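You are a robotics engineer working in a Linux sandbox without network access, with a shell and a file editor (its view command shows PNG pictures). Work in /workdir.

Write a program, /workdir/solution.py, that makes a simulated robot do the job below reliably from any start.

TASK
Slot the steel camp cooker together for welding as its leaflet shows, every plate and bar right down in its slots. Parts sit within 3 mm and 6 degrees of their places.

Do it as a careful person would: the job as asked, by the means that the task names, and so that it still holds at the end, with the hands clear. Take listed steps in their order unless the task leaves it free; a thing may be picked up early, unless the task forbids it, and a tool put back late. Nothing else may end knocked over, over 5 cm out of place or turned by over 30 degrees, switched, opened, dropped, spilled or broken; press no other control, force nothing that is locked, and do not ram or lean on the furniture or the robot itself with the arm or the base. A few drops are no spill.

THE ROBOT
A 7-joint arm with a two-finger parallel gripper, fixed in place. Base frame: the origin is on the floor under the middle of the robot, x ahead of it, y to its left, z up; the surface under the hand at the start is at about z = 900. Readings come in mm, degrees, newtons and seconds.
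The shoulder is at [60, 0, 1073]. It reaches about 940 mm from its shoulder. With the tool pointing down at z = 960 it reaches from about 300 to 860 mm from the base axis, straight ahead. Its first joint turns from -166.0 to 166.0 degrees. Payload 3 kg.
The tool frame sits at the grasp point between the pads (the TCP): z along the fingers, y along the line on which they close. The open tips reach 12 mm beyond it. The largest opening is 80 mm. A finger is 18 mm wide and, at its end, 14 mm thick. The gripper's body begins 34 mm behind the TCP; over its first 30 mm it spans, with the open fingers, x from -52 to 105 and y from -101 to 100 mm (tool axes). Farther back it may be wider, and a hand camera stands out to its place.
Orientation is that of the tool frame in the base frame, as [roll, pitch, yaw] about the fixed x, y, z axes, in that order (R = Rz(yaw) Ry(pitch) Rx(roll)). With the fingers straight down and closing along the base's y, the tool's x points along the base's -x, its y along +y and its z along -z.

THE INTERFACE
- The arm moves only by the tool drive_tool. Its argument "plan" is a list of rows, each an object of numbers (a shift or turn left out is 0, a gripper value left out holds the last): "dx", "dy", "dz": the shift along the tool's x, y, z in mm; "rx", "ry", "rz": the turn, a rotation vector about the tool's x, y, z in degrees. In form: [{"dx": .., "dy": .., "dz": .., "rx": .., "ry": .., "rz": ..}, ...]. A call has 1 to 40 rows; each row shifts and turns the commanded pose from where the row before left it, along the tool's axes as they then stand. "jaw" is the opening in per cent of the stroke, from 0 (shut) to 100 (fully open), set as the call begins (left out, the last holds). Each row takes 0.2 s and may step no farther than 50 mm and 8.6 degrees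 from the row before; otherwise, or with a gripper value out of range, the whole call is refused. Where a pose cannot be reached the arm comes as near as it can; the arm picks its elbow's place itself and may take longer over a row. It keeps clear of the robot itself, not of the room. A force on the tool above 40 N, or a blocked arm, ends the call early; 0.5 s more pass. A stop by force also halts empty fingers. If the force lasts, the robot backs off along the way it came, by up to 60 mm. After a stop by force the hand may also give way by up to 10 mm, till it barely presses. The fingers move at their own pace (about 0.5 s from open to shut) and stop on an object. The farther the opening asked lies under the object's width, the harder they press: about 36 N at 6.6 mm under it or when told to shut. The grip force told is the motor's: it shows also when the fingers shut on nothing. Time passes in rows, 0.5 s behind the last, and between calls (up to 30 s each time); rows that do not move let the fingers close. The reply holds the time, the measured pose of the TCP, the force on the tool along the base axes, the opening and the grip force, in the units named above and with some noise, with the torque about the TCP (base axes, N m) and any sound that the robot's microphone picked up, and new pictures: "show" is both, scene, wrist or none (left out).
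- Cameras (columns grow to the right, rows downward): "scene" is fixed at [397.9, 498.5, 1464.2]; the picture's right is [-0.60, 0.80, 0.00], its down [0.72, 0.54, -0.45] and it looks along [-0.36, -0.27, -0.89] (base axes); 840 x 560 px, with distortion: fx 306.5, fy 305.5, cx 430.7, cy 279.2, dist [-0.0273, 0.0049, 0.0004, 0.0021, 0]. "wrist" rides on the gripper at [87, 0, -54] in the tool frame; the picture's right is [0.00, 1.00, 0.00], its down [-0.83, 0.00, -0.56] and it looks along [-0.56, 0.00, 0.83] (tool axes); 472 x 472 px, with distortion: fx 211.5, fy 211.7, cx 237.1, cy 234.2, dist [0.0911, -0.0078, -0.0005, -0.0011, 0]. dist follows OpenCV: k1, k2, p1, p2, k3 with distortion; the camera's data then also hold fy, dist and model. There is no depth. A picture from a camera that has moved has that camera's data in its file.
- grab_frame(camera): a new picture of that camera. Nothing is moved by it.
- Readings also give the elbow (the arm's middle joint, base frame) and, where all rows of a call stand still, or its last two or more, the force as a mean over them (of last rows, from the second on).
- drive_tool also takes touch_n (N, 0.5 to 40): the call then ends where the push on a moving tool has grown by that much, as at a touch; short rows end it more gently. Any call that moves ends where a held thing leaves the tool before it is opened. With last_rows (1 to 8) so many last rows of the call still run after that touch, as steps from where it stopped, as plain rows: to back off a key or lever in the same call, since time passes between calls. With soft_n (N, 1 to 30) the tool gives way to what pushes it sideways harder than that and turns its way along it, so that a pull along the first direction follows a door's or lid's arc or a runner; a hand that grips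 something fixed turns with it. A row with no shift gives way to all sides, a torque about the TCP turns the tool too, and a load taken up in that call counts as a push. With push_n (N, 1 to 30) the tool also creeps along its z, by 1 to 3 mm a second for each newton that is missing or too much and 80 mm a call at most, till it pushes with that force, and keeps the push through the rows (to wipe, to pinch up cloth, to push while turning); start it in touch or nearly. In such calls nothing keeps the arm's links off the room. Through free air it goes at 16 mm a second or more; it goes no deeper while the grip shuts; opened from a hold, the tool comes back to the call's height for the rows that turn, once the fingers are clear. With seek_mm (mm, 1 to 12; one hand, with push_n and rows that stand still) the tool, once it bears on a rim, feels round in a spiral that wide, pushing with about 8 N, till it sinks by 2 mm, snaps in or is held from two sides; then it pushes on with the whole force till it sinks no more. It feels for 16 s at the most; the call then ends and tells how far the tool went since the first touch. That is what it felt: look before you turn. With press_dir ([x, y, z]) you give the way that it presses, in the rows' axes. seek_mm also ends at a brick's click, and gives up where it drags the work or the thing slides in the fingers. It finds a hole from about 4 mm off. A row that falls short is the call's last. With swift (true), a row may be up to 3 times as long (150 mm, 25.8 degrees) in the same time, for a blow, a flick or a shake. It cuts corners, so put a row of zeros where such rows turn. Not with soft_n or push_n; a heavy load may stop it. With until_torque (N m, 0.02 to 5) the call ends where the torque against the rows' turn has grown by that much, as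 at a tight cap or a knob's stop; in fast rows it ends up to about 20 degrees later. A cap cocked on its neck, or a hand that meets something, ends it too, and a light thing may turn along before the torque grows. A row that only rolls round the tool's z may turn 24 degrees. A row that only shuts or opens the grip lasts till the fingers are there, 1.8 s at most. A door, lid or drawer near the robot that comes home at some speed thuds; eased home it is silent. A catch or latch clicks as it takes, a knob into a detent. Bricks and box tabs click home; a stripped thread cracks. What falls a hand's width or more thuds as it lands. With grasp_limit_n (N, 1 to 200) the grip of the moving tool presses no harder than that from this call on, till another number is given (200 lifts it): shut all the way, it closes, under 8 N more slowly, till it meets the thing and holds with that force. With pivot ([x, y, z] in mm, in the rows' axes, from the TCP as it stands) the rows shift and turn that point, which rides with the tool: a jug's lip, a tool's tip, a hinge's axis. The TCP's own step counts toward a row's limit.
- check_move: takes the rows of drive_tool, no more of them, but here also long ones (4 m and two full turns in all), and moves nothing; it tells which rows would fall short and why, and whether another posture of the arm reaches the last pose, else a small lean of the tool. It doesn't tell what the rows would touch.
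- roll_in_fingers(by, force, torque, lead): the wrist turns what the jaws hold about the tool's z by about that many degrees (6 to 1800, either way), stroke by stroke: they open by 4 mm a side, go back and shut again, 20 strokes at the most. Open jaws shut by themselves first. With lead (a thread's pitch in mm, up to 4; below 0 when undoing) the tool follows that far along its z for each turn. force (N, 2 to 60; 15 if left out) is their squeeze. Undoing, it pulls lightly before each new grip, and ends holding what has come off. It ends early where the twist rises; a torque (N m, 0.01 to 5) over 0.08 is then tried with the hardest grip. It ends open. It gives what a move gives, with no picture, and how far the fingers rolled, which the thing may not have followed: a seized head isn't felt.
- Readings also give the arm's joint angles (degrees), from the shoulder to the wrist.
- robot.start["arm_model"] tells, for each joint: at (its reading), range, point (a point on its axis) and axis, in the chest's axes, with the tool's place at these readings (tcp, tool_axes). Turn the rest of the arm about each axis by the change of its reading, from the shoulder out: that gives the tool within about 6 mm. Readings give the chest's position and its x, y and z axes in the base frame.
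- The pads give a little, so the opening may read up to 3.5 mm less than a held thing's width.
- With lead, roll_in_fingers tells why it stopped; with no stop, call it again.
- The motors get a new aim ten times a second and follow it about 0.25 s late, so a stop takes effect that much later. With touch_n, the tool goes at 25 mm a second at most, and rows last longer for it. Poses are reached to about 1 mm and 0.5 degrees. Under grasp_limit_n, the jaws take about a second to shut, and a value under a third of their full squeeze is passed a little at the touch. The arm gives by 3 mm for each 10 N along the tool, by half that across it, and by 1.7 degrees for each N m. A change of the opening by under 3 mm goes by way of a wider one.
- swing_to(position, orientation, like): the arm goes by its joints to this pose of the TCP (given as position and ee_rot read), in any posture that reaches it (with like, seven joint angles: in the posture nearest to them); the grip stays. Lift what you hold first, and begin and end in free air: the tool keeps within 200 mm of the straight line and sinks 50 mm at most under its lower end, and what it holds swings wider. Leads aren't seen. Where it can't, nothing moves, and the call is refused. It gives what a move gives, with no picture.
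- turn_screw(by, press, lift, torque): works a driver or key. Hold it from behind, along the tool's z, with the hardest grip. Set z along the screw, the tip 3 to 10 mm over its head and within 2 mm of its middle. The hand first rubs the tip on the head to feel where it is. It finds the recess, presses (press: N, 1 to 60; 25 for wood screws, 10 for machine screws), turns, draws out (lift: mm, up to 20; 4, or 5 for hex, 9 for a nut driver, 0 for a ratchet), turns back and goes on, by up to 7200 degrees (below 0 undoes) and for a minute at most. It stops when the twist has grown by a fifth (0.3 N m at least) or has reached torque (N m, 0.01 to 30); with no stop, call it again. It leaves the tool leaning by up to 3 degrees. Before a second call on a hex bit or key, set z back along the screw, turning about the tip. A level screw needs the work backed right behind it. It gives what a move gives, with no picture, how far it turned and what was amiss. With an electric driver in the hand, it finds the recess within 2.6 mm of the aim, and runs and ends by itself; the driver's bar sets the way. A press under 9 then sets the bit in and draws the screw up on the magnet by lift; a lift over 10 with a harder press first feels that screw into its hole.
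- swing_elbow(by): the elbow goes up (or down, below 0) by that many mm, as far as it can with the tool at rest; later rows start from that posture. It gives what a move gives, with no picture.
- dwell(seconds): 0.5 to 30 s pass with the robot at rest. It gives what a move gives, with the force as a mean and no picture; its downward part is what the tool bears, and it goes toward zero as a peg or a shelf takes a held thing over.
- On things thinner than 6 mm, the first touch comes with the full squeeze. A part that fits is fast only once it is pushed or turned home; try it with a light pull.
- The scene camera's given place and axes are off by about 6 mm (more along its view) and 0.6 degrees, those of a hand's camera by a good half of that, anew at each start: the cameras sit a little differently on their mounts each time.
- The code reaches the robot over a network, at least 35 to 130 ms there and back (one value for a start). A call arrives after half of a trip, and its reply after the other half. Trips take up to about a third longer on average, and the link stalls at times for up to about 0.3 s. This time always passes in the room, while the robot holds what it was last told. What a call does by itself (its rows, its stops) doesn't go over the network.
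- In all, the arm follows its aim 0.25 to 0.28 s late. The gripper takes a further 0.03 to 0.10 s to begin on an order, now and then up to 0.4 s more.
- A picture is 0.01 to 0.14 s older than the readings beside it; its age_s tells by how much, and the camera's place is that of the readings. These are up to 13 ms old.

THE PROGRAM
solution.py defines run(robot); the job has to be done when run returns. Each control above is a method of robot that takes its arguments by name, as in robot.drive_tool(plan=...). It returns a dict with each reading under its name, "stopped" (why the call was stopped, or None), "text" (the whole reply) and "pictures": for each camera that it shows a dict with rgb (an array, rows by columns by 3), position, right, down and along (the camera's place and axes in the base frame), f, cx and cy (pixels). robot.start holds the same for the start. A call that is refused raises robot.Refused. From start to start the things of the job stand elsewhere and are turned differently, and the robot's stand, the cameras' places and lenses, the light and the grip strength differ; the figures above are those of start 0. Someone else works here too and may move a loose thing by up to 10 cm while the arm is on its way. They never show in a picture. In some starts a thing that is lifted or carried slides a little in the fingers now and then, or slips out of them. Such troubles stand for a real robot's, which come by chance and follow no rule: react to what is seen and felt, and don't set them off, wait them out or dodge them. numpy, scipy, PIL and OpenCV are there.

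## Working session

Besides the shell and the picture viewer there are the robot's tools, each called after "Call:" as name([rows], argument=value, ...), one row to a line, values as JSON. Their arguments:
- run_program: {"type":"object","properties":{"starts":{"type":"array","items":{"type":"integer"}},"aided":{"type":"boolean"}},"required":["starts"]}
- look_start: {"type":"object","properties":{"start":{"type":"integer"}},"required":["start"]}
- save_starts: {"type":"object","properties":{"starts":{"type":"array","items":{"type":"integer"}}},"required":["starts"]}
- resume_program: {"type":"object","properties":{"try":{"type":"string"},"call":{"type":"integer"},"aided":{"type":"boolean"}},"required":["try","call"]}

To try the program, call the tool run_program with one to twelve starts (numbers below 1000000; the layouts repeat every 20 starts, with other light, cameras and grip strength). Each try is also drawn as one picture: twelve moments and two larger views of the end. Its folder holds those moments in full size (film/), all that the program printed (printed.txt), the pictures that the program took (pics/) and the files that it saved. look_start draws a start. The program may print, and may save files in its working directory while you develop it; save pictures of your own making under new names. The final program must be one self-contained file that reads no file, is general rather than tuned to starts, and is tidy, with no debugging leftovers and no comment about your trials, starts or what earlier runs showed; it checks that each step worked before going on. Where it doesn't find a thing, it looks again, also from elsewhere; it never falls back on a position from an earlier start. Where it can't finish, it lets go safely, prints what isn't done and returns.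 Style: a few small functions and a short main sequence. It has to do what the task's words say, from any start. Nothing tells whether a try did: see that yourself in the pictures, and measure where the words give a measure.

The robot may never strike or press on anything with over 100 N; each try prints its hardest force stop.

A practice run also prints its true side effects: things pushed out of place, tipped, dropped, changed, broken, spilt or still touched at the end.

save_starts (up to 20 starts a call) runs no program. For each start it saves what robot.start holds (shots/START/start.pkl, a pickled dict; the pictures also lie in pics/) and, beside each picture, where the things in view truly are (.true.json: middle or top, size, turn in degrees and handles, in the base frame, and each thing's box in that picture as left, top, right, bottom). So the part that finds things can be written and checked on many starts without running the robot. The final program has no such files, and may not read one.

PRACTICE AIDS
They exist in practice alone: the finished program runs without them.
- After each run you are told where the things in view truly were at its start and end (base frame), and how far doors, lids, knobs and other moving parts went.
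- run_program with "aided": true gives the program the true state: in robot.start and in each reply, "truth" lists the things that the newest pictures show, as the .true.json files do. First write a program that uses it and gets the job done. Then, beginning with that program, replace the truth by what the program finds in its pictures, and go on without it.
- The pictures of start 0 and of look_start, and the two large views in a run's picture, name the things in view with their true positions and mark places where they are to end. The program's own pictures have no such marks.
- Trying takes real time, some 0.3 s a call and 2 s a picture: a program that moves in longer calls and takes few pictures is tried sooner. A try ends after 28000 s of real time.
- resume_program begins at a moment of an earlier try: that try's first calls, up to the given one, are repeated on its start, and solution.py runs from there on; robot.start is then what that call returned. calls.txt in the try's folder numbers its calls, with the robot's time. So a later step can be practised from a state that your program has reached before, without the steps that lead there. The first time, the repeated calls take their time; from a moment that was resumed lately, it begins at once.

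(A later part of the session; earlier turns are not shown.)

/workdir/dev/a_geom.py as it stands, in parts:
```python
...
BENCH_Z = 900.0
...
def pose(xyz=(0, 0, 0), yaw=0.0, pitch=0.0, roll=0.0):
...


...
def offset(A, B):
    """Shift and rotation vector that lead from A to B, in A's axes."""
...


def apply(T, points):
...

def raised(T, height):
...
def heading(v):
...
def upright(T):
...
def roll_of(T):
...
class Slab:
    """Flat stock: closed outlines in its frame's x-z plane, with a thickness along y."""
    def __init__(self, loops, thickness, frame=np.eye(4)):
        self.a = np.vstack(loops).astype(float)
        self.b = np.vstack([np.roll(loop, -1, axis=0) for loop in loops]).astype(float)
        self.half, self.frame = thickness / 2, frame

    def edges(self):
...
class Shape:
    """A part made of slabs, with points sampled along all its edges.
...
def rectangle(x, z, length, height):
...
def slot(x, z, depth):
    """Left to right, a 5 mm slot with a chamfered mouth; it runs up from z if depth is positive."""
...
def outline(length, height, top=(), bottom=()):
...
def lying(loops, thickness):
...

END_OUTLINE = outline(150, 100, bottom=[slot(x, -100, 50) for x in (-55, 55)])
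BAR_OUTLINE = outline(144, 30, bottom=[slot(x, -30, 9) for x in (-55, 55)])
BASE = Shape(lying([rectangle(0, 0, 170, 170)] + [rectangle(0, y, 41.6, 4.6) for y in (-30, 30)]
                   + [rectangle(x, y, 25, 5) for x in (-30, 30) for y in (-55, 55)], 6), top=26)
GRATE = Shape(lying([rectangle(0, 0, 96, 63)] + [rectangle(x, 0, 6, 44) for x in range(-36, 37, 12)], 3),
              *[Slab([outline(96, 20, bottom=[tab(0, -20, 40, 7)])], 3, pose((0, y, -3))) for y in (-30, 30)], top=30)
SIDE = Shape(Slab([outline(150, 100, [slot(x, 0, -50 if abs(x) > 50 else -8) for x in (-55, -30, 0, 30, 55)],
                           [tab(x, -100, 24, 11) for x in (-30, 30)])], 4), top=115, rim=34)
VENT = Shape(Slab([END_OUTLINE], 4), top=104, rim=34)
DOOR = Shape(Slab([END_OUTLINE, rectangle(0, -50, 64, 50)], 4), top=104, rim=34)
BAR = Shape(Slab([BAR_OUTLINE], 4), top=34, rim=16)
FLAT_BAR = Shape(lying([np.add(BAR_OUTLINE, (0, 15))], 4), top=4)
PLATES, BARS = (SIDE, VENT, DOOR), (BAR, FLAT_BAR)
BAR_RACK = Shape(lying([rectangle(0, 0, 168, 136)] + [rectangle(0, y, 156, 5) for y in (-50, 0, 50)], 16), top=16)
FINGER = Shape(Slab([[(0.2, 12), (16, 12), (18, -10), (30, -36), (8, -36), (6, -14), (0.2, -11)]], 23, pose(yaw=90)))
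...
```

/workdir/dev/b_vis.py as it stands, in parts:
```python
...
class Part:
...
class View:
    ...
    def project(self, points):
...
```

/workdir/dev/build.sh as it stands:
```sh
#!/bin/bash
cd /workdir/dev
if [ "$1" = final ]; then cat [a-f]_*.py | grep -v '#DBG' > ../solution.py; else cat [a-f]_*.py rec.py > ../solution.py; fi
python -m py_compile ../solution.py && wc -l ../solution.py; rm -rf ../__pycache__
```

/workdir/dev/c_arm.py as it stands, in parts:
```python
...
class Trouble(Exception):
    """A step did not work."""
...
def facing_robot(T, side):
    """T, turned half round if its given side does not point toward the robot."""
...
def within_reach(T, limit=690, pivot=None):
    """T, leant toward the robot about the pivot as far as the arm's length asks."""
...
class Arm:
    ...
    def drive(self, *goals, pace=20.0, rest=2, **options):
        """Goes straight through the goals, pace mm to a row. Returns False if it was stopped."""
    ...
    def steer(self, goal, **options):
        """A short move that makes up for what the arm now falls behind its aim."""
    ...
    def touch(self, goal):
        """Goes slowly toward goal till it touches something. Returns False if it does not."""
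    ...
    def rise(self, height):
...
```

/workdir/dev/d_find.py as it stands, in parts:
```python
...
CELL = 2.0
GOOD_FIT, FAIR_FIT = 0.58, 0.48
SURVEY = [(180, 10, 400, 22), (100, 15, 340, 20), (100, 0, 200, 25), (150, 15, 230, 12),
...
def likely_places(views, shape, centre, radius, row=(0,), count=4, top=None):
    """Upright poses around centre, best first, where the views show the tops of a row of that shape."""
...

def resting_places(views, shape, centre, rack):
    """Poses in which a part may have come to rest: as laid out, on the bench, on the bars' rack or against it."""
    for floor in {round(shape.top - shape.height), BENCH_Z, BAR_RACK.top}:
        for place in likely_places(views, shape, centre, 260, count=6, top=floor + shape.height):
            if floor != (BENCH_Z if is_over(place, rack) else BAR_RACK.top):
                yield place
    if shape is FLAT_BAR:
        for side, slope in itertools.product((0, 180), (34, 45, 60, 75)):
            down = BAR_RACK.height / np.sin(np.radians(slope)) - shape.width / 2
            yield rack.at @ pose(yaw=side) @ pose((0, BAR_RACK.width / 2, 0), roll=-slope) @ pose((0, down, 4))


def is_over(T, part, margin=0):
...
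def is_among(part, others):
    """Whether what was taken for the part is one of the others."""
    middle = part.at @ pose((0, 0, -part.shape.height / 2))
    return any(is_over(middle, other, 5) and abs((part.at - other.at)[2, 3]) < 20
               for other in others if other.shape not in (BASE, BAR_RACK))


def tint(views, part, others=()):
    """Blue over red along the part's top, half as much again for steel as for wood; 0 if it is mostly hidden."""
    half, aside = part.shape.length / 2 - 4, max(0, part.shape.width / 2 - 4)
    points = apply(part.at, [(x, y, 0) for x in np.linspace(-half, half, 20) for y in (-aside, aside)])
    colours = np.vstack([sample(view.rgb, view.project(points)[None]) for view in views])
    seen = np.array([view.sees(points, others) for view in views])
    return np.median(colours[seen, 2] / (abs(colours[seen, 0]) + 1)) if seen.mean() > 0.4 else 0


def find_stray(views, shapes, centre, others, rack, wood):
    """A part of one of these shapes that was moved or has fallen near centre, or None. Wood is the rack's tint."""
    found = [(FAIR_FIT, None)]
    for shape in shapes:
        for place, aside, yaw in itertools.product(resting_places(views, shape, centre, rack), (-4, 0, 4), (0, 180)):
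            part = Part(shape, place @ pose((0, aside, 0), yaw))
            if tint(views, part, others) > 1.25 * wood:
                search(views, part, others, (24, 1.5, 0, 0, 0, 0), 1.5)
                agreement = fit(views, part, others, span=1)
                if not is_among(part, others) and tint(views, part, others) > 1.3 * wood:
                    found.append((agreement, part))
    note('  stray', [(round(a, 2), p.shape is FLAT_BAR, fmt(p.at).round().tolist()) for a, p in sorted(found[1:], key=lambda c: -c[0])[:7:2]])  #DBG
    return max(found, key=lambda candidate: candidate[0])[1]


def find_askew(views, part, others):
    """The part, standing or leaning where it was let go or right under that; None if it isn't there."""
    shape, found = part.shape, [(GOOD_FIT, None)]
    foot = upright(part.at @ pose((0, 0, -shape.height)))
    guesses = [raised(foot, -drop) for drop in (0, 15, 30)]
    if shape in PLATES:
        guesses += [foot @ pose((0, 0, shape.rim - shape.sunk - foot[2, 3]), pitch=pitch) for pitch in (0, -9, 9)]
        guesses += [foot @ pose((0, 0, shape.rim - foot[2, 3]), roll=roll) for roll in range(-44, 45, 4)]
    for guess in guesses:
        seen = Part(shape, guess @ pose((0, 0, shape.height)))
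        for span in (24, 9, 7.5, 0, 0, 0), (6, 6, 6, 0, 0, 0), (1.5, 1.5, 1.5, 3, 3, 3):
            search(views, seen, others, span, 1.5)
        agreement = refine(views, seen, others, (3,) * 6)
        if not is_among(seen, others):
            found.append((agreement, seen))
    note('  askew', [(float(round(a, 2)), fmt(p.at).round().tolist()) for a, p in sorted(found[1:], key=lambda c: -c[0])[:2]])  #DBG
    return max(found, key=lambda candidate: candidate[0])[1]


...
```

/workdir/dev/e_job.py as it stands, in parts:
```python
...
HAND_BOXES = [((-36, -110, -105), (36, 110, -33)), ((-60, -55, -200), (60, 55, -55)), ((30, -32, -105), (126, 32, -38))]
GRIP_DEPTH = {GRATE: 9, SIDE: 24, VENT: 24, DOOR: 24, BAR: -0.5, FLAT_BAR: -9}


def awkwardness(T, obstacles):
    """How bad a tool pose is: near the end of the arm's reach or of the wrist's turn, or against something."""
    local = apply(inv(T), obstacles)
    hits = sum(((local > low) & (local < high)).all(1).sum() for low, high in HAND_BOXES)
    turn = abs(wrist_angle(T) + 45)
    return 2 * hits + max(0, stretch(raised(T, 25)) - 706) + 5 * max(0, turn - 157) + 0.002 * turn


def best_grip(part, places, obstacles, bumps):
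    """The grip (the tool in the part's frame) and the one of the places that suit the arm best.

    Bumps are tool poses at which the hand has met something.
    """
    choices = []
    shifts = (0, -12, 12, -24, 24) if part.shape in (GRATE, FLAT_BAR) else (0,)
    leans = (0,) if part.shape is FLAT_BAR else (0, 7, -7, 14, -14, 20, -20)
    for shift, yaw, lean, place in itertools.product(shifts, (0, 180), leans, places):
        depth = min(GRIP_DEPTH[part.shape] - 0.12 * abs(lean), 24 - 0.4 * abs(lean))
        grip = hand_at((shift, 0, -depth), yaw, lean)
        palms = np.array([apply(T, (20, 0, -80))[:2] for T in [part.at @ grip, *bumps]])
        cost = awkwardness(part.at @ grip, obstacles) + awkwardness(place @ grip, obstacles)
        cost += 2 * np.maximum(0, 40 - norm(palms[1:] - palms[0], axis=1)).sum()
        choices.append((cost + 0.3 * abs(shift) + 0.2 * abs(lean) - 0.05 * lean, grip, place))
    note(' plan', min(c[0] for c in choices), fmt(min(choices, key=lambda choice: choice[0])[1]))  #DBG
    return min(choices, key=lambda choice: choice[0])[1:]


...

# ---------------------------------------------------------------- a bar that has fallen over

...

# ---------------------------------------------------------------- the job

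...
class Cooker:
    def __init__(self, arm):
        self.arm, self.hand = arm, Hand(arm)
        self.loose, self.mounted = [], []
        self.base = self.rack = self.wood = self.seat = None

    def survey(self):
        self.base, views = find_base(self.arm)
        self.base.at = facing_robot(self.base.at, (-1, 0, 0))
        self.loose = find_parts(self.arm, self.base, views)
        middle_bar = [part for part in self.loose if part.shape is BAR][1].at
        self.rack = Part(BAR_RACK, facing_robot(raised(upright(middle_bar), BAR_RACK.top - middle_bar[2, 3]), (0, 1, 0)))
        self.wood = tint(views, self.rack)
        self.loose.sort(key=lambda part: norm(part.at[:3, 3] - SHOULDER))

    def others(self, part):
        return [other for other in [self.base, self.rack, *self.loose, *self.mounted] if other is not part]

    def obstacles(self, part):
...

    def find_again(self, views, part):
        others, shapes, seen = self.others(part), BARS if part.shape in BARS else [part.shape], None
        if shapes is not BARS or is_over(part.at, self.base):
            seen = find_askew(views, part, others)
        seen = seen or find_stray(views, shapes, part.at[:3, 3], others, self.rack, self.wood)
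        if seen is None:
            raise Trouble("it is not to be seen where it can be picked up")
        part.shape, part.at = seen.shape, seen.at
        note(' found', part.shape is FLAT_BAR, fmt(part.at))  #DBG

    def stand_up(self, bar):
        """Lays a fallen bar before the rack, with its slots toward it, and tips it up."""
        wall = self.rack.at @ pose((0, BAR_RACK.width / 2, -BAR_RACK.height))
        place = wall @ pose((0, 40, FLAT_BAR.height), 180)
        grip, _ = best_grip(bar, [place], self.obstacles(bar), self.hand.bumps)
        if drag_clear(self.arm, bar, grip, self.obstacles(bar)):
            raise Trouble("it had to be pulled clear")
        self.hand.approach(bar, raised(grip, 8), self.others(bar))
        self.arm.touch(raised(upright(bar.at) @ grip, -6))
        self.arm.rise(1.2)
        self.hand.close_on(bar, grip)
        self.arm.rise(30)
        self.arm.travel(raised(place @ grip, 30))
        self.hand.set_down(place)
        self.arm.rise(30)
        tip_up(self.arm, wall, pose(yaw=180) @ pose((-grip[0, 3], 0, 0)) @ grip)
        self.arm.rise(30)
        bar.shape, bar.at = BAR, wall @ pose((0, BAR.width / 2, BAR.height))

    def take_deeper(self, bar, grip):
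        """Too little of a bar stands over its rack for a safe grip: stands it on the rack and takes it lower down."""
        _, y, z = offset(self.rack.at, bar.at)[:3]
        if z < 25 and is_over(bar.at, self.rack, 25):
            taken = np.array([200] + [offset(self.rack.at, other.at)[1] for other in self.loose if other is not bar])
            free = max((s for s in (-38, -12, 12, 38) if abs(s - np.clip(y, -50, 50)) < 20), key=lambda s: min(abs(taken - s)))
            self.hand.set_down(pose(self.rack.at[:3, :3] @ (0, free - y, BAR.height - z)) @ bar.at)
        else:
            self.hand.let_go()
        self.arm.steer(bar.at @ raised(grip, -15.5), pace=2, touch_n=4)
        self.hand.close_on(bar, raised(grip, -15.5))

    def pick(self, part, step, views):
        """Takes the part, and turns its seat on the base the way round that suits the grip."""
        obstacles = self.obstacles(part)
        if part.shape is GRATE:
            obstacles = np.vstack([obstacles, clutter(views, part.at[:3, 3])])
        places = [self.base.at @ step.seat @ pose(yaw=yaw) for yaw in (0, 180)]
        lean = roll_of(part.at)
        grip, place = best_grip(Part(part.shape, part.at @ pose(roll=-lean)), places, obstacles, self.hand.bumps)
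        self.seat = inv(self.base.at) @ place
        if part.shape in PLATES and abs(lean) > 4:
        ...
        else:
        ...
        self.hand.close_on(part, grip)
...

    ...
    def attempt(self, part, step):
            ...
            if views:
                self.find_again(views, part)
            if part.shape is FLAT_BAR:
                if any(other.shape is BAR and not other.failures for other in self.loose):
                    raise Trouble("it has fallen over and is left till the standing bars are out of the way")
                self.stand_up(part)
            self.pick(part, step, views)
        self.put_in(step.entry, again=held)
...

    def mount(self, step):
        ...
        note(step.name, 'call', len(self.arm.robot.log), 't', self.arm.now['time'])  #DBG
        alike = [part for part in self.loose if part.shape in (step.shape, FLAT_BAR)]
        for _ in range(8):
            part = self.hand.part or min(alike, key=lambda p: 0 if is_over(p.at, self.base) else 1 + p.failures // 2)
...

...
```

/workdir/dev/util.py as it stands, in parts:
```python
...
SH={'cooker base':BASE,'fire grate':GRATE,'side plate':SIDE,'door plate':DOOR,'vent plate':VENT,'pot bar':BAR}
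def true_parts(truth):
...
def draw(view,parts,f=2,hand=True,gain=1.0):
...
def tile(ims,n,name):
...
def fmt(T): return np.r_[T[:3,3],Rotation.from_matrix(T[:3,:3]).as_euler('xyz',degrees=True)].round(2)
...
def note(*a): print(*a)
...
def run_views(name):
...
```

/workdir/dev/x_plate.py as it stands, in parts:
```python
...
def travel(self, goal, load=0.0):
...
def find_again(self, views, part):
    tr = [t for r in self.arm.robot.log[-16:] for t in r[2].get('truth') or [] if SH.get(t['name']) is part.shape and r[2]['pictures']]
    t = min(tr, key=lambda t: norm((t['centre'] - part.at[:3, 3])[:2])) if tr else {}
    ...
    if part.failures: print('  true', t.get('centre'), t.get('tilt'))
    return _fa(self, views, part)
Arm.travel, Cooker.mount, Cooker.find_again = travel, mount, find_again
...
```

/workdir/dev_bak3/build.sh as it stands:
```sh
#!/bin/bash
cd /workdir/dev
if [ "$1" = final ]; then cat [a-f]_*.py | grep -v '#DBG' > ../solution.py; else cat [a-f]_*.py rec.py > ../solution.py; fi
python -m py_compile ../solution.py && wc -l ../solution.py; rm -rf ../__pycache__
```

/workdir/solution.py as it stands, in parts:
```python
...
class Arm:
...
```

View /workdir/pics/o.png

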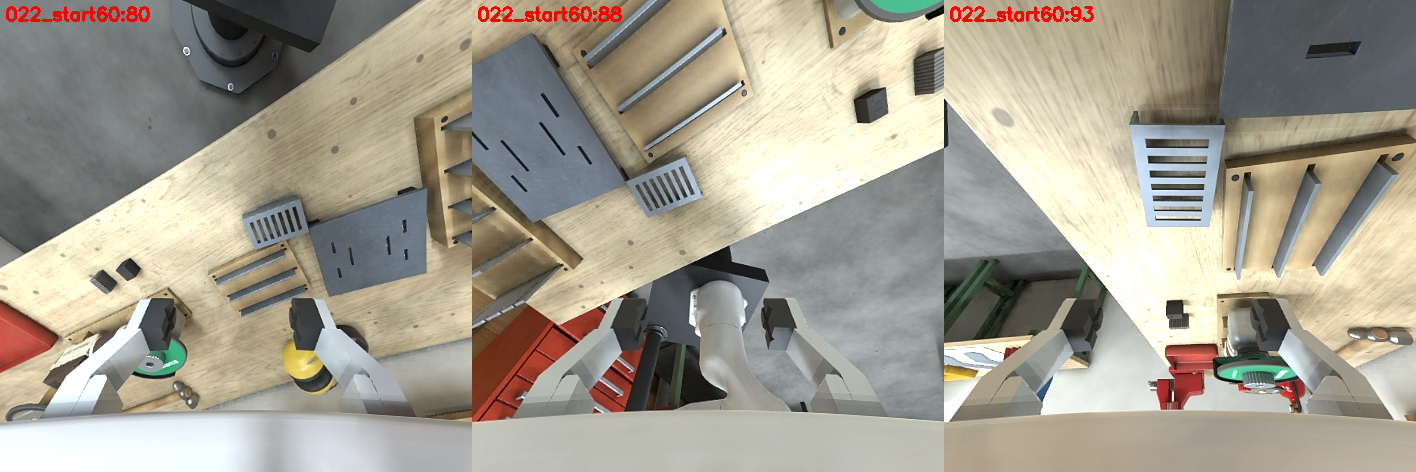

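```bash
cd /workdir/dev; python - <<'E'
def edit(f,*pairs):
    s=open(f).read()
    for old,new in pairs:
        assert s.count(old)==1,(f,old,s.count(old)); s=s.replace(old,new)
    open(f,'w').write(s)
edit('a_geom.py',
("        self.half, self.frame = thickness / 2, frame\n","        self.loops, self.half, self.frame = loops, thickness / 2, frame\n"),
('''END_OUTLINE = outline(150, 100, bottom=[slot(x, -100, 50) for x in (-55, 55)])
BAR_OUTLINE = outline(144, 30, bottom=[slot(x, -30, 9) for x in (-55, 55)])
''','''def fallen(shape):
    """A plate or bar as it lies on its face, with its foot toward y."""
    return Shape(lying([np.add(loop, (0, shape.height / 2)) for loop in shape.slabs[0].loops], 4), top=4)


END_OUTLINE = outline(150, 100, bottom=[slot(x, -100, 50) for x in (-55, 55)])
'''),
('''BAR = Shape(Slab([BAR_OUTLINE], 4), top=34, rim=16)
FLAT_BAR = Shape(lying([np.add(BAR_OUTLINE, (0, 15))], 4), top=4)
PLATES, BARS = (SIDE, VENT, DOOR), (BAR, FLAT_BAR)
''','''BAR = Shape(Slab([outline(144, 30, bottom=[slot(x, -30, 9) for x in (-55, 55)])], 4), top=34, rim=16)
PLATES = (SIDE, VENT, DOOR)
FLAT = {shape: fallen(shape) for shape in (*PLATES, BAR)}
*FLAT_PLATES, FLAT_BAR = FLAT.values()
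PLATE_RACK = Shape(lying([rectangle(0, 0, 174, 216)], 34), top=34)
'''))
edit('d_find.py',
('''def resting_places(views, shape, centre, rack):
    """Poses in which a part may have come to rest: as laid out, on the bench, on the bars' rack or against it."""
    for floor in {round(shape.top - shape.height), BENCH_Z, BAR_RACK.top}:
        for place in likely_places(views, shape, centre, 260, count=6, top=floor + shape.height):
            if floor != (BENCH_Z if is_over(place, rack) else BAR_RACK.top):
                yield place
    if shape is FLAT_BAR:
        for side, slope in itertools.product((0, 180), (34, 45, 60, 75)):
            down = BAR_RACK.height / np.sin(np.radians(slope)) - shape.width / 2
            yield rack.at @ pose(yaw=side) @ pose((0, BAR_RACK.width / 2, 0), roll=-slope) @ pose((0, down, 4))
''','''def rack_under(parts, shape):
    """The rack in which this row of parts stands."""
    x, y, _ = np.mean([part.at[:3, 3] for part in parts], axis=0)
    across = sum(facing_robot(part.at, (0, 1, 0))[:3, 1] for part in parts)
    return Part(shape, pose((x, y, shape.top), heading(across) - 90))


def walls_of(rack):
    """Frames at the foot of the rack's near and far end, with y pointing away from it."""
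    return [rack.at @ pose(yaw=yaw) @ pose((0, rack.shape.width / 2, -rack.shape.height)) for yaw in (0, 180)]


def resting_places(views, shape, centre, rack):
    """Poses in which a part may have come to rest: as laid out, on the bench, on the rack or against it."""
    for floor in {round(shape.top - shape.height), BENCH_Z, rack.shape.top}:
        for place in likely_places(views, shape, centre, 260, count=6, top=floor + shape.height):
            if floor != (BENCH_Z if is_over(place, rack) else rack.shape.top):
                yield place
    if shape in FLAT.values():
        for wall, length in itertools.product(walls_of(rack), shape.width * np.array([0.96, 0.86, 0.75, 0.63, 0.55])):
            slope = np.degrees(np.arcsin(rack.shape.height / length))
            yield wall @ pose((0, 0, rack.shape.height), roll=-slope) @ pose((0, length - shape.width / 2, 4))


def askew_places(views, part):
    """Poses in which a part may have come down on its foot: right under where it was, or leaning on something."""
    shape, up = part.shape, pose((0, 0, part.shape.height))
    foot = upright(part.at @ inv(up))
    yield from (raised(foot, -drop) @ up for drop in (0, 15, 30))
    if shape in PLATES:
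        on_rack = raised(foot, shape.rim - foot[2, 3])
        yield from (on_rack @ pose((0, 0, -shape.sunk), pitch=pitch) @ up for pitch in (0, -9, 9))
        yield from (on_rack @ pose(roll=roll) @ up for roll in range(-44, 45, 4))
    if shape is GRATE:
        for place in likely_places(views, shape, foot[:3, 3], 260, count=2, top=shape.top + 4):
            yield from (place @ pose((0, 0, 0), 0, *tilt) for tilt in itertools.product((0, -12, 12, -24, 24), repeat=2))
'''),
("(BASE, BAR_RACK))","(BASE, BAR_RACK, PLATE_RACK))"),
("max(0, part.shape.width / 2 - 4)","np.clip(part.shape.width / 2 - 4, 0, 35)"),
('''    """The part, standing or leaning where it was let go or right under that; None if it isn't there."""
    shape, found = part.shape, [(GOOD_FIT, None)]
    foot = upright(part.at @ pose((0, 0, -shape.height)))
    guesses = [raised(foot, -drop) for drop in (0, 15, 30)]
    if shape in PLATES:
        guesses += [foot @ pose((0, 0, shape.rim - shape.sunk - foot[2, 3]), pitch=pitch) for pitch in (0, -9, 9)]
        guesses += [foot @ pose((0, 0, shape.rim - foot[2, 3]), roll=roll) for roll in range(-44, 45, 4)]
    for guess in guesses:
        seen = Part(shape, guess @ pose((0, 0, shape.height)))
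''','''    """The part, standing or leaning near where it was let go; None if it isn't there."""
    found = [(GOOD_FIT, None)]
    for place in askew_places(views, part):
        seen = Part(part.shape, place)
'''),
('''            found.append((agreement, seen))
''','''            found.append((agreement, seen))
            if agreement > SURE_FIT:
                break
'''),
("GOOD_FIT, FAIR_FIT = 0.58, 0.48","SURE_FIT, GOOD_FIT, FAIR_FIT = 0.85, 0.58, 0.48"))
s=open('e_job.py').read()
a=s.index("# ---------------------------------------------------------------- a bar that has fallen over"); b=s.index("# ---------------------------------------------------------------- the job")
s=s[:a]+'''# ---------------------------------------------------------------- a part that has fallen over

def fingertips_on(arm, spot):
    """Sets the shut fingers down on what they meet near the tool pose spot."""
    arm.grip(0)
    arm.travel(within_reach(raised(spot, BENCH_Z + 150 - spot[2, 3]), 712))
    if not (arm.steer(raised(spot, 20), pace=3.5, touch_n=5) and arm.touch(raised(spot, -13))):
        raise Trouble("the fingertips did not get to it")


def drag(arm, spot, way, slope):
    """Presses on a part at the spot and pulls it by the level shift way, and down its slope."""
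    fingertips_on(arm, spot)
    pressed = raised(arm.aim, -2.5)
    arm.drive(pressed, pose(way - (0, 0, 0.75 * slope * norm(way))) @ pressed, pace=2, touch_n=25)
    note(' dragged', arm.load)  #DBG


def drag_clear(arm, bar, grip, obstacles):
    """If the bar leans or lies too near to something, pulls it away. Returns whether it did."""
    level, slope = upright(bar.at), abs(bar.at[2, 1])
    x, y, z = apply(inv(level), obstacles).T
    near = y[(abs(x - grip[0, 3]) < 16) & (abs(y) < 42) & (z > 3 - 15 * slope)]
    if len(near):
        away = -np.sign(near.sum()) * level[:3, 1]
        drag(arm, pose(away * max(0, 17 - abs(near).min())) @ level @ grip, 35 * away, slope)
    return len(near) > 0


def tip_up(arm, part, wall, grip):
    """Pushes a lying part's foot up to the wall and swings its top up. Returns the pose in which it then stands."""
    height, out = part.shape.width, wall[:3, 1]
    x, y, _ = apply(inv(wall) @ part.at, (0, -height / 2, 0))
    fingertips_on(arm, wall @ pose((x, y - 12, 4), 180) @ grip)
    behind = pose(40 * out) @ arm.tool
    note(' on face', offset(wall, arm.tool), arm.load)  #DBG
    arm.drive(raised(arm.aim, 8), raised(behind, 6), raised(behind, 2), pace=5, touch_n=8)
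    arm.touch(raised(behind, -3.3))
    note(' behind', offset(wall, arm.tool), arm.load)  #DBG
    if not arm.touch(pose((height - y - 28) * out) @ arm.tool, 5) or abs(offset(wall, arm.tool)[1] - height - 12) > 10:
        raise Trouble("it could not be pushed up to the rack")
    note(' pushed', offset(wall, arm.tool), arm.load)  #DBG
    arc = [(0, (height - 1.2) * np.cos(a) + 2 * np.sin(a) - height, (height - 3) * np.sin(a))
           for a in np.radians(np.arange(0, 91, 6))]
    arm.drive(*[pose(wall[:3, :3] @ shift) @ arm.aim for shift in arc], pace=2, touch_n=25)
    note(' tipped', offset(wall, arm.tool), arm.load)  #DBG
    arm.rise(30)
    return wall @ pose((x, 2, height))


'''+s[b:]
open('e_job.py','w').write(s)
edit('e_job.py',
("GRIP_DEPTH = {GRATE: 9, SIDE: 24, VENT: 24, DOOR: 24, BAR: -0.5, FLAT_BAR: -9}","GRIP_DEPTH = {GRATE: 9, BAR: -0.5, **dict.fromkeys(PLATES, 24), **dict.fromkeys(FLAT.values(), -9)}"),
('''def awkwardness(T, obstacles):''','''def awkwardness(T, width, obstacles):'''),
('''    local = apply(inv(T), obstacles)
    hits = sum(((local > low) & (local < high)).all(1).sum() for low, high in HAND_BOXES)
''','''    local, fingers = apply(inv(T), obstacles), ((-13, -25 - width / 2, -33), (13, 25 + width / 2, 12))
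    hits = sum(((local > low) & (local < high)).all(1).sum() for low, high in [fingers, *HAND_BOXES])
'''),
('''    choices = []
    shifts = (0, -12, 12, -24, 24) if part.shape in (GRATE, FLAT_BAR) else (0,)
    leans = (0,) if part.shape is FLAT_BAR else (0, 7, -7, 14, -14, 20, -20)
    for shift, yaw, lean, place in itertools.product(shifts, (0, 180), leans, places):
''','''    choices = []
    shifts = (0,) if part.shape in (*PLATES, BAR) else (0, -12, 12, -24, 24)
    width, yaws = (0, (90, 270)) if part.shape in FLAT_PLATES else (part.shape.width, (0, 180))
    leans = (0,) if part.shape is FLAT_BAR else (0, 7, 14, 20, -7, -14, -20) if width else (0, 7, 14, 20)
    for shift, yaw, lean, place in itertools.product(shifts, yaws, leans, places):
'''),
("awkwardness(part.at @ grip, obstacles) + awkwardness(place @ grip, obstacles)","awkwardness(part.at @ grip, width, obstacles) + awkwardness(place @ grip, width, obstacles)"),
("self.base = self.rack = self.wood = self.seat = None","self.base = self.bar_rack = self.plate_rack = self.wood = self.seat = None"),
('''        middle_bar = [part for part in self.loose if part.shape is BAR][1].at
        self.rack = Part(BAR_RACK, facing_robot(raised(upright(middle_bar), BAR_RACK.top - middle_bar[2, 3]), (0, 1, 0)))
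        self.wood = tint(views, self.rack)
''','''        self.bar_rack = rack_under([part for part in self.loose if part.shape is BAR], BAR_RACK)
        self.plate_rack = rack_under([part for part in self.loose if part.shape in PLATES], PLATE_RACK)
        self.wood = tint(views, self.bar_rack)
        note('racks', fmt(self.bar_rack.at), fmt(self.plate_rack.at), self.wood)  #DBG
'''),
('''        return [other for other in [self.base, self.rack, *self.loose, *self.mounted] if other is not part]''',
'''        return [p for p in [self.base, self.bar_rack, self.plate_rack, *self.loose, *self.mounted] if p is not part]'''),
('''    def find_again(self, views, part):
        others, shapes, seen = self.others(part), BARS if part.shape in BARS else [part.shape], None
        if shapes is not BARS or is_over(part.at, self.base):
            seen = find_askew(views, part, others)
        seen = seen or find_stray(views, shapes, part.at[:3, 3], others, self.rack, self.wood)
''','''    def find_again(self, views, part, kind):
        others, rack, seen = self.others(part), self.plate_rack if kind in PLATES else self.bar_rack, None
        if part.shape in (GRATE, *PLATES) or is_over(part.at, self.base):
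            seen = find_askew(views, part, others)
        seen = seen or find_stray(views, {kind, FLAT.get(kind, kind)}, part.at[:3, 3], others, rack, self.wood)
'''),
("note(' found', part.shape is FLAT_BAR,","note(' found', part.shape is not kind,"),
('''    def stand_up(self, bar):
        """Lays a fallen bar before the rack, with its slots toward it, and tips it up."""
        wall = self.rack.at @ pose((0, BAR_RACK.width / 2, -BAR_RACK.height))
''','''    def stand_plate_up(self, plate, kind):
        """Pulls a fallen plate off its rack, top first, or, once it lies on the bench, tips it up."""
        wall = min(walls_of(self.plate_rack), key=lambda T: T[:3, 1] @ plate.at[:3, 1])
        x, y, z = apply(inv(wall) @ plate.at, (0, kind.height / 2, 0))
        if abs(x) > 60 or y > 80 or wall[:3, 1] @ plate.at[:3, 1] > -0.7:
            raise Trouble("it lies where it cannot be stood up")
        if z > 12:
            spot, way = upright(plate.at @ pose((0, kind.height / 2 - 22, 0))), (10 - min(y, 0)) * wall[:3, 1]
            grip, _ = best_grip(Part(plate.shape, spot), [pose(way) @ spot], self.obstacles(plate), self.hand.bumps)
            drag(self.arm, spot @ grip, way, abs(plate.at[2, 1]))
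            raise Trouble("it had to be pulled off the rack")
        spot = wall @ pose((x, y + kind.height + 28, 4), 180)
        grip, _ = best_grip(Part(plate.shape, spot), [spot], self.obstacles(plate), self.hand.bumps)
        plate.at, plate.shape = tip_up(self.arm, plate, wall, grip), kind
        raise Trouble("it had to be stood up")

    def stand_bar_up(self, bar):
        """Lays a fallen bar before its rack, with its slots toward it, and tips it up."""
        if any(other.shape is BAR and not other.failures for other in self.loose):
            raise Trouble("it has fallen over and is left till the standing bars are out of the way")
        wall = walls_of(self.bar_rack)[0]
'''),
('''        tip_up(self.arm, wall, pose(yaw=180) @ pose((-grip[0, 3], 0, 0)) @ grip)
        self.arm.rise(30)
        bar.shape, bar.at = BAR, wall @ pose((0, BAR.width / 2, BAR.height))
''','''        bar.at, bar.shape = tip_up(self.arm, bar, wall, pose((-grip[0, 3], 0, 0)) @ grip), BAR
'''),
('''        _, y, z = offset(self.rack.at, bar.at)[:3]
        if z < 25 and is_over(bar.at, self.rack, 25):
            taken = np.array([200] + [offset(self.rack.at, other.at)[1]''','''        rack = self.bar_rack
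        _, y, z = offset(rack.at, bar.at)[:3]
        if z < 25 and is_over(bar.at, rack, 25):
            taken = np.array([200] + [offset(rack.at, other.at)[1]'''),
("pose(self.rack.at[:3, :3] @ (0, free","pose(rack.at[:3, :3] @ (0, free"),
("        lean = roll_of(part.at)\n","        lean = 0 if part.shape is GRATE else roll_of(part.at)\n"),
("self.find_again(views, part)\n","self.find_again(views, part, step.shape)\n"),
('''            if part.shape is FLAT_BAR:
                if any(other.shape is BAR and not other.failures for other in self.loose):
                    raise Trouble("it has fallen over and is left till the standing bars are out of the way")
                self.stand_up(part)
''','''            if part.shape in FLAT_PLATES:
                self.stand_plate_up(part, step.shape)
            if part.shape is FLAT_BAR:
                self.stand_bar_up(part)
'''),
("(step.shape, FLAT_BAR)]\n        for _ in range(8):","(step.shape, FLAT.get(step.shape))]\n        for _ in range(10):"))
edit('d_find.py',("p.shape is FLAT_BAR, fmt","p.shape in FLAT.values(), fmt"),("[(round(a, 2), p.shape","[(float(round(a, 2)), p.shape"))
E
sed -i 's/def find_again(self, views, part):/def find_again(self, views, part, kind):/; s/_fa(self, views, part)/_fa(self, views, part, kind)/; s/is part.shape and r\[2\]/is kind and r[2]/' x_plate.py; cat x_drop.py; ./build.sh
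cat > t35.py <<'E'
from util import *
ims=[]
for name,i,kind in (('021_start48',87,GRATE),('022_start63',0,GRATE),('021_start50',215,DOOR),('019_start40',0,SIDE),('019_start53',0,SIDE),('018_start53',0,DOOR),('018_start41',0,SIDE),('018_start28',0,SIDE)):
    log,I,B=run_views(name)
    N=open(f'/workdir/runs/{name}/notes.txt').read().split('\n')
    if not i:
        c=[l for l in N if l.startswith(' TRUE') and "'tilt': 0" not in l and 'tilt' in l]; i=int(c[-1].split()[1])
    V=[I[k] for k in sorted(I) if k<i][-4:]
    tr={}
    for v in V:
        for t in v.truth:
            if t['name'] in SH: tr[(t['name'],tuple(t['centre']))]=t
    st=true_parts([t for t in {(t['name'],tuple(t['centre'])):t for k in sorted(I)[:9] for t in I[k].truth or []}.values()])
    br=rack_under([p for p in st if p.shape is BAR],BAR_RACK); pr=rack_under([p for p in st if p.shape in PLATES],PLATE_RACK)
    tt=[t for t in tr.values() if t['tilt']>3 and SH[t['name']] is kind][0]
    others=true_parts([t for t in tr.values() if t['tilt']<=3])+[br,pr]
    wood=tint([I[k] for k in sorted(I)[1:8]],br)
    was=min((p for p in st if p.shape is kind),key=lambda p:norm(p.at[:3,3]-tt['centre'])); was=Part(kind,raised(was.at,120))
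    print(name,tt['centre'],tt['tilt'],tt['yaw']); t0=time.time()
    seen=find_askew(V,was,others) or find_stray(V,{kind,FLAT.get(kind,kind)},was.at[:3,3],others,pr if kind in PLATES else br,wood)
    print('  ->',seen and fmt(seen.at),round(time.time()-t0))
    im=draw(V[1],[pr]+([seen] if seen else []),2.2,False); u=(V[1].project(np.array(tt['centre'])[None])[0]*2.2).astype(int)
    ims.append(cv2.getRectSubPix(im,(400,400),(float(u[0]),float(u[1]))))
tile(ims,4,'o.png')
E
python t35.py
```

```text
# harness: opens the fingers during the carry, to practise the recovery
_travel, _mount = Arm.travel, Cooker.mount
DROPS = [0]; RNG = [None]
def travel(self, goal, load=0.0):
    if RNG[0] is None: RNG[0] = np.random.default_rng(int(abs(self.mounting[0, 3]) * 1000) + SEED)
    if load == BAR.height and self.opening < 10 and DROPS[0] > 0:
        DROPS[0] -= 1; level = raised(self.aim, 40)
        h = RNG[0].uniform(5, HMAX); r = RNG[0].choice([-1, 1]) * RNG[0].uniform(10, 20)
        self.drive(within_reach(raised(self.aim, h + 15) @ pose((0, RNG[0].uniform(-SIDEWAYS, SIDEWAYS), 0), yaw=RNG[0].uniform(-8, 8), roll=r), 705))
        self.grip(30); self.grip(0); self.drive(level); note('DROP', round(h)); print('DROP', round(h))
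        raise Trouble('dropped')
    return _travel(self, goal, load)
def mount(self, step):
    DROPS[0] = NDROP
    return _mount(self, step)
_fa = Cooker.find_again
def find_again(self, views, part):
    tr = {tuple(t['centre']): t for r in self.arm.robot.log[-16:] for t in r[2].get('truth') or [] if t['name'] == 'pot bar' and r[2]['pictures']}
    note(' TRUE', len(self.arm.robot.log), [(t['centre'], apply(inv(self.rack.at), t['centre']).round(), t.get('tilt')) for t in tr.values() if t['centre'][2] not in (919, 1024)])
    return _fa(self, views, part)
Arm.travel, Cooker.mount, Cooker.find_again = travel, mount, find_again
1190 ../solution.py
021_start48 [561.0, 469.0, 927.0] 26 -57.0
  askew [(0.63, [565.0, 463.0, 939.0, 24.0, -2.0, 32.0]), (0.62, [565.0, 463.0, 939.0, 22.0, -1.0, 31.0])]
  -> [564.61 463.34 939.25  24.45  -1.64  31.76] 24
022_start63 [483.0, 218.0, 918.0] 9 103.0
  askew [(0.78, [480.0, 217.0, 933.0, -0.0, -9.0, 13.0]), (0.77, [480.0, 217.0, 933.0, -0.0, -9.0, 13.0])]
  -> [480.39 217.   933.22  -0.15  -9.13  12.69] 22
021_start50 [277.0, 494.0, 936.0] 90 -45.0
  askew [(0.35, [281.0, 494.0, 1019.0, 30.0, 0.0, -45.0]), (0.34, [310.0, 489.0, 1017.0, 24.0, 2.0, -45.0])]
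  stray [(0.84, True, [276.0, 494.0, 937.0, 0.0, 0.0, -45.0]), (0.83, True, [276.0, 495.0, 937.0, 0.0, 0.0, -45.0]), (0.63, True, [276.0, 494.0, 937.0, -0.0, -0.0, 135.0]), (0.38, False, [454.0, 329.0, 1001.0, 0.0, 0.0, -40.0])]
  -> [276.22 494.44 937.03   0.28   0.13 -45.2 ] 16
019_start40 [153.0, 356.0, 920.0] 109 -45.0
  askew [(0.36, [209.0, 426.0, 1043.0, -12.0, 1.0, -45.0]), (0.36, [225.0, 398.0, 1015.0, -3.0, -1.0, -46.0])]
  stray [(0.87, True, [153.0, 355.0, 921.0, 19.0, -0.0, -45.0]), (0.74, True, [149.0, 351.0, 919.0, 18.0, -0.0, -45.0]), (0.5, True, [160.0, 362.0, 924.0, 21.0, 0.0, -45.0]), (0.47, True, [153.0, 355.0, 921.0, -19.0, -0.0, 135.0])]
  -> [153.04 355.21 920.76  18.52  -0.   -45.21] 19
019_start53 [409.0, 148.0, 920.0] 108 -90.0
  askew [(0.31, [438.0, 96.0, 1030.0, 24.0, 1.0, -90.0]), (0.31, [471.0, 112.0, 1044.0, 4.0, 0.0, -90.0])]
  stray [(0.35, True, [409.0, 125.0, 920.0, 19.0, 0.0, -90.0]), (0.34, True, [408.0, 125.0, 921.0, 19.0, 0.0, -91.0]), (0.25, True, [405.0, 125.0, 920.0, -19.0, -0.0, 90.0]), (0.23, True, [678.0, 103.0, 936.0, 34.0, 1.0, 88.0])]
  -> None 18
018_start53 [535.0, 101.0, 936.0] 90 -91.0
  askew [(0.35, [595.0, 106.0, 1007.0, 3.0, 3.0, -89.0]), (0.35, [595.0, 91.0, 1036.0, 3.0, 3.0, -88.0])]
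  stray [(0.78, True, [535.0, 101.0, 937.0, 0.0, -0.0, -91.0]), (0.72, True, [535.0, 101.0, 937.0, 0.0, 0.0, -91.0]), (0.59, True, [535.0, 101.0, 938.0, -0.0, -0.0, 89.0]), (0.39, False, [596.0, -99.0, 1003.0, -0.0, 0.0, -86.0])]
  -> [534.72 101.04 937.44   0.19  -0.   -91.23] 14
018_start41 [220.0, 503.0, 920.0] 109 -45.0
  askew [(0.31, [258.0, 535.0, 1056.0, 8.0, -1.0, -45.0]), (0.28, [280.0, 558.0, 1042.0, -9.0, 1.0, -45.0])]
  stray [(0.8, True, [219.0, 502.0, 920.0, 19.0, 0.0, -45.0]), (0.78, True, [219.0, 502.0, 920.0, 19.0, 0.0, -45.0]), (0.51, True, [223.0, 506.0, 922.0, 21.0, 0.0, -45.0]), (0.34, True, [234.0, 517.0, 928.0, 24.0, 0.0, -45.0])]
  -> [219.1  502.04 920.03  18.68   0.02 -45.16] 22
018_start28 [207.0, 549.0, 902.0] 90 -28.0
  askew [(0.31, [330.0, 608.0, 1026.0, -22.0, 0.0, -45.0]), (0.3, [264.0, 558.0, 1021.0, 28.0, -3.0, -45.0])]
  stray [(0.89, True, [206.0, 549.0, 904.0, 0.0, 0.0, -28.0]), (0.55, True, [201.0, 539.0, 904.0, -0.0, 0.0, 152.0]), (0.51, True, [203.0, 542.0, 904.0, -0.0, -0.0, -28.0]), (0.34, False, [501.0, 503.0, 1015.0, 0.0, -0.0, 136.0])]
  -> [206.31 548.9  903.91   0.05   0.   -27.81] 16
```

View /workdir/pics/o.png

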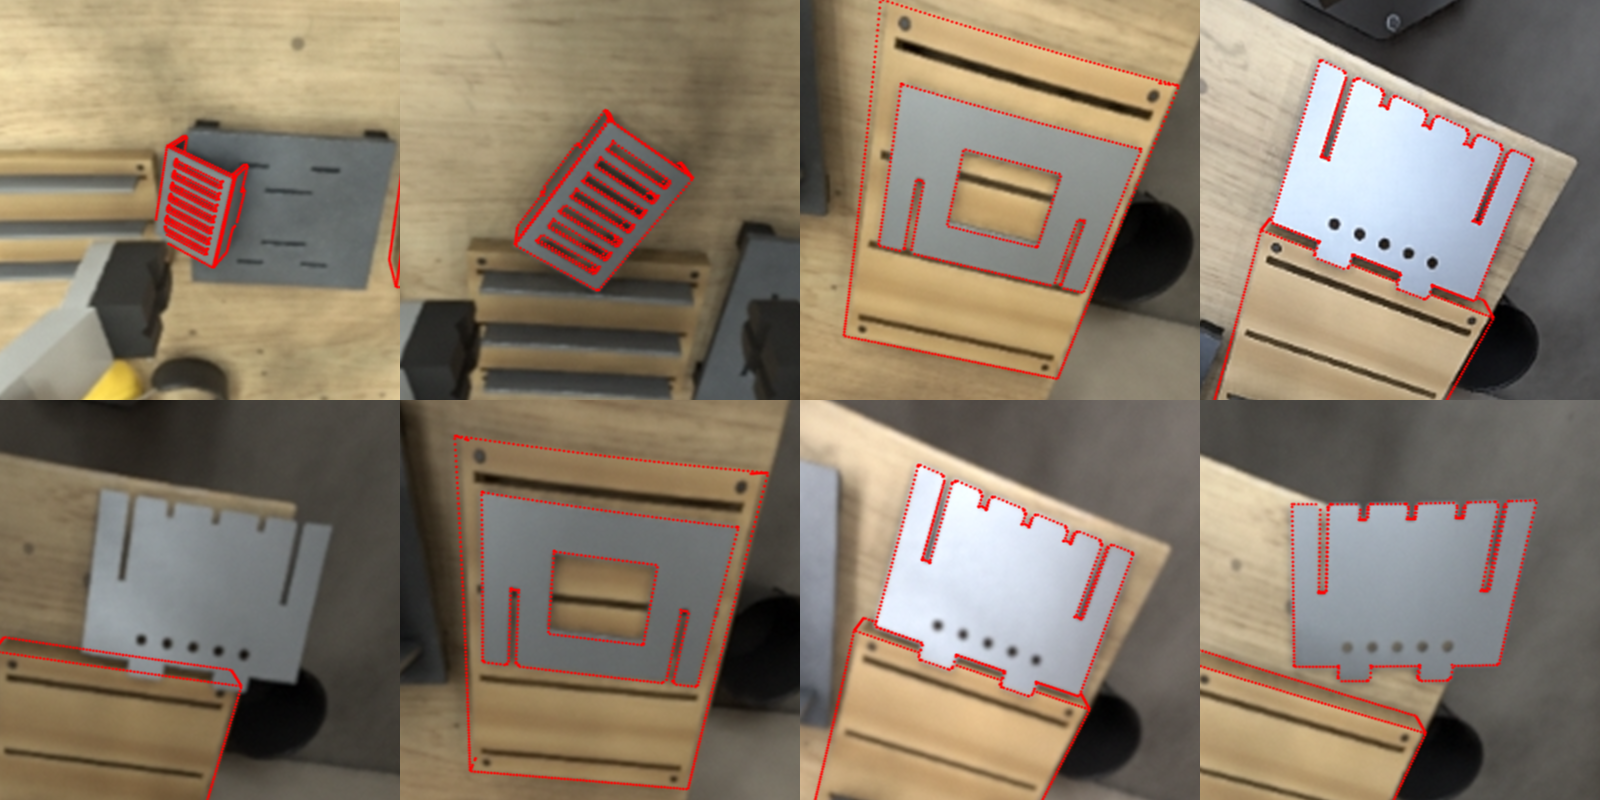

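```bash
cd /workdir/dev; cat > ed.py <<'E'
def edit(f,*pairs):
    s=open(f).read()
    for old,new in pairs:
        assert s.count(old)==1,(f,old,s.count(old)); s=s.replace(old,new)
    open(f,'w').write(s)
E
python - <<'E'
from ed import edit
edit('d_find.py',('''        for wall, length in itertools.product(walls_of(rack), shape.width * np.array([0.96, 0.86, 0.75, 0.63, 0.55])):
            slope = np.degrees(np.arcsin(rack.shape.height / length))
            yield wall @ pose((0, 0, rack.shape.height), roll=-slope) @ pose((0, length - shape.width / 2, 4))
''','''        for wall, x, share in itertools.product(walls_of(rack), (-22, 22), (0.96, 0.86, 0.75, 0.63, 0.55)):
            slope = np.degrees(np.arcsin(rack.shape.height / (share * shape.width)))
            yield wall @ pose((x, 0, rack.shape.height), roll=-slope) @ pose((0, (share - 0.5) * shape.width, 4))
'''),("(24, 1.5, 0, 0, 0, 0)","(27, 1.5, 0, 0, 0, 0)"))
edit('e_job.py',('''        """Pulls a fallen plate off its rack, top first, or, once it lies on the bench, tips it up."""''',
'''        """Pulls a fallen plate to the end of its rack that its top points to or, once it lies there, tips it up."""'''),
('''        if abs(x) > 60 or y > 80 or wall''','''        if abs(x) > 90 or y > 120 or wall'''),
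('''        if z > 12:
            spot, way = upright(plate.at @ pose((0, kind.height / 2 - 22, 0))), (10 - min(y, 0)) * wall[:3, 1]
''','''        if z > 12 or abs(x) > 30 or y > 50:
            spot, slope = upright(plate.at @ pose((0, kind.height / 2 - 22, 0))), abs(plate.at[2, 1])
            way = wall[:3, :3] @ (-x if slope < 0.1 else 0, 12 - y, 0)
'''),("drag(self.arm, spot @ grip, way, abs(plate.at[2, 1]))","drag(self.arm, spot @ grip, way, slope)"),
("it had to be pulled off the rack","it had to be pulled to the end of the rack"))
E
sed -i 's/def find_again(self, views, part):/def find_again(self, views, part, kind):/; s/_fa(self, views, part)/_fa(self, views, part, kind)/; s/self.rack/self.bar_rack/' x_drop.py
cat > x_topple.py <<'E'

# harness: topples plates on their rack, to practise the recovery
_travel, _mount, _fa = Arm.travel, Cooker.mount, Cooker.find_again
WAY = [None]
def travel(self, goal, load=0.0):
    if load and WAY[0] is not None:
        out, WAY[0] = WAY[0], None
        about = pose(self.aim[:3, 3] - (0, 0, 80), heading(out))
        self.drive(raised(self.aim, 8), pose(7 * out + (0, 0, 6)) @ about @ pose(pitch=8) @ inv(about) @ self.aim, pace=5)
        self.grip(10); self.rise(60); self.grip(0); note('DROP')
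        raise Trouble('dropped')
    return _travel(self, goal, load)
def mount(self, step):
    d = TOPPLE.get(step.name.split()[0] + step.name.split()[-1], 0)
    if d == 2: d = 1 if int(abs(self.arm.mounting[0, 3]) * 10) % 2 else -1
    WAY[0] = d * self.plate_rack.at[:3, 1] if d else None
    return _mount(self, step)
def find_again(self, views, part, kind):
    tr = [t for r in self.arm.robot.log[-16:] for t in r[2].get('truth') or [] if SH.get(t['name']) is kind and r[2]['pictures']]
    t = min(tr, key=lambda t: norm((t['centre'] - part.at[:3, 3])[:2]) - t['tilt']) if tr else {}
    note(' TRUE', len(self.arm.robot.log), t and (apply(inv(self.plate_rack.at), t['centre']).round(), t['tilt']))
    return _fa(self, views, part, kind)
Arm.travel, Cooker.mount, Cooker.find_again = travel, mount, find_again
STEPS = STEPS[1:5]
E
./build.sh; (cat x_topple.py; echo "TOPPLE=dict(firstplate=1,ventplate=-1,doorplate=1)") >> ../solution.py
```

```text
1191 ../solution.py
```

Call:
run_program(starts=[60,53], aided=true)

```text
start 60: the program crashed; ended at 177 s after 79 calls; force stops 0; side effects: none; picture: runs/023_start60/film.png
truly, at the start (base frame, mm): cooker base middle [437.0, 383.0, 913.0], turned 128.0 degrees; fire grate middle [424.0, 135.0, 915.0], turned -142.0 degrees; side plate middle [196.0, 408.0, 960.0], turned -45.0 degrees; side plate middle [238.0, 450.0, 960.0], turned -45.0 degrees; door plate middle [281.0, 493.0, 954.0], turned -45.0 degrees; vent plate middle [323.0, 535.0, 954.0], turned -45.0 degrees; pot bar middle [532.0, 192.0, 919.0], turned -45.0 degrees; pot bar middle [567.0, 228.0, 919.0], turned -45.0 degrees; pot bar middle [602.0, 263.0, 919.0], turned -45.0 degrees; cooker leaflet middle [664.0,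 606.0, 1220.0], turned -46.0 degrees
truly, at the end (base frame, mm): cooker base middle [437.0, 383.0, 913.0], turned 128.0 degrees; fire grate middle [424.0, 135.0, 915.0], turned -142.0 degrees; side plate middle [140.0, 352.0, 902.0], turned -45.0 degrees; side plate middle [238.0, 450.0, 960.0], turned -45.0 degrees; door plate middle [281.0, 493.0, 954.0], turned -45.0 degrees; vent plate middle [323.0, 535.0, 954.0], turned -45.0 degrees; pot bar middle [532.0, 192.0, 919.0], turned -45.0 degrees; pot bar middle [567.0, 228.0, 919.0], turned -45.0 degrees; pot bar middle [602.0, 263.0, 919.0], turned -45.0 degrees; left workbench drawer middle [471.0, 229.0, 778.0], slid to 0.0 (shut 0.0, open 415.0)
truly, parts that move: left workbench drawer slides from 0 (shut) to 415 (open) mm: 0 at the start, 0 to 0 on the way, 0 at the end
first side plate: dropped
Traceback (most recent call last):
  File "solution.py", line 1156, in run
    cooker.mount(step)
    ~~~~~~~~~~~~^^^^^^
  File "solution.py", line 1208, in mount
    return _mount(self, step)
  File "solution.py", line 1125, in mount
    self.attempt(part, step)
    ~~~~~~~~~~~~^^^^^^^^^^^^
  File "solution.py", line 1109, in attempt
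    self.stand_plate_up(part, step.shape)
    ~~~~~~~~~~~~~~~~~~~^^^^^^^^^^^^^^^^^^
  File "solution.py", line 997, in stand_plate_up
    plate.at, plate.shape = tip_up(self.arm, plate, wall, grip), kind
                            ~~~~~~^^^^^^^^^^^^^^^^^^^^^^^^^^^^^
  File "solution.py", line 918, in tip_up
    if not arm.touch(pose((height - y - 28) * out) @ arm.tool, 5) or abs(offset(wall, arm.tool)[1] - height - 12) > 10:
           ~~~~~~~~~^^^^^^^^^^^^^^^^^^^^^^^^^^^^^^^^^^^^^^^^^^^^^
TypeError: Arm.touch() takes 2 positional arguments but 3 were given

start 53: the program crashed; ended at 175 s after 79 calls; force stops 0; side effects: none; picture: runs/023_start53/film.png
truly, at the start (base frame, mm): cooker base middle [534.0, -98.0, 913.0], turned -83.0 degrees; fire grate middle [740.0, -58.0, 915.0], turned -111.0 degrees; side plate middle [477.0, 100.0, 960.0], turned -90.0 degrees; side plate middle [537.0, 100.0, 960.0], turned -90.0 degrees; door plate middle [597.0, 100.0, 954.0], turned -90.0 degrees; vent plate middle [657.0, 100.0, 954.0], turned -90.0 degrees; pot bar middle [562.0, -290.0, 919.0], turned -90.0 degrees; pot bar middle [612.0, -290.0, 919.0], turned -90.0 degrees; pot bar middle [662.0, -290.0, 919.0], turned -90.0 degrees
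truly, at the end (base frame, mm): cooker base middle [534.0, -98.0, 913.0], turned -83.0 degrees; fire grate middle [740.0, -58.0, 915.0], turned -111.0 degrees; side plate middle [402.0, 97.0, 902.0], turned -91.0 degrees; side plate middle [537.0, 100.0, 960.0], turned -90.0 degrees; door plate middle [597.0, 100.0, 954.0], turned -90.0 degrees; vent plate middle [657.0, 100.0, 954.0], turned -90.0 degrees; pot bar middle [562.0, -290.0, 919.0], turned -90.0 degrees; pot bar middle [612.0, -290.0, 919.0], turned -90.0 degrees; pot bar middle [662.0, -290.0, 919.0], turned -90.0 degrees; left workbench drawer middle [545.0, -221.0, 778.0], slid to 0.0 (shut 0.0, open 415.0)
truly, parts that move: left workbench drawer slides from 0 (shut) to 415 (open) mm: 0 at the start, 0 to 0 on the way, 0 at the end
first side plate: dropped
Traceback (most recent call last):
  File "solution.py", line 1156, in run
    cooker.mount(step)
    ~~~~~~~~~~~~^^^^^^
  File "solution.py", line 1208, in mount
    return _mount(self, step)
  File "solution.py", line 1125, in mount
    self.attempt(part, step)
    ~~~~~~~~~~~~^^^^^^^^^^^^
  File "solution.py", line 1109, in attempt
    self.stand_plate_up(part, step.shape)
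    ~~~~~~~~~~~~~~~~~~~^^^^^^^^^^^^^^^^^^
  File "solution.py", line 997, in stand_plate_up
    plate.at, plate.shape = tip_up(self.arm, plate, wall, grip), kind
                            ~~~~~~^^^^^^^^^^^^^^^^^^^^^^^^^^^^^
  File "solution.py", line 918, in tip_up
    if not arm.touch(pose((height - y - 28) * out) @ arm.tool, 5) or abs(offset(wall, arm.tool)[1] - height - 12) > 10:
           ~~~~~~~~~^^^^^^^^^^^^^^^^^^^^^^^^^^^^^^^^^^^^^^^^^^^^^
TypeError: Arm.touch() takes 2 positional arguments but 3 were given
```

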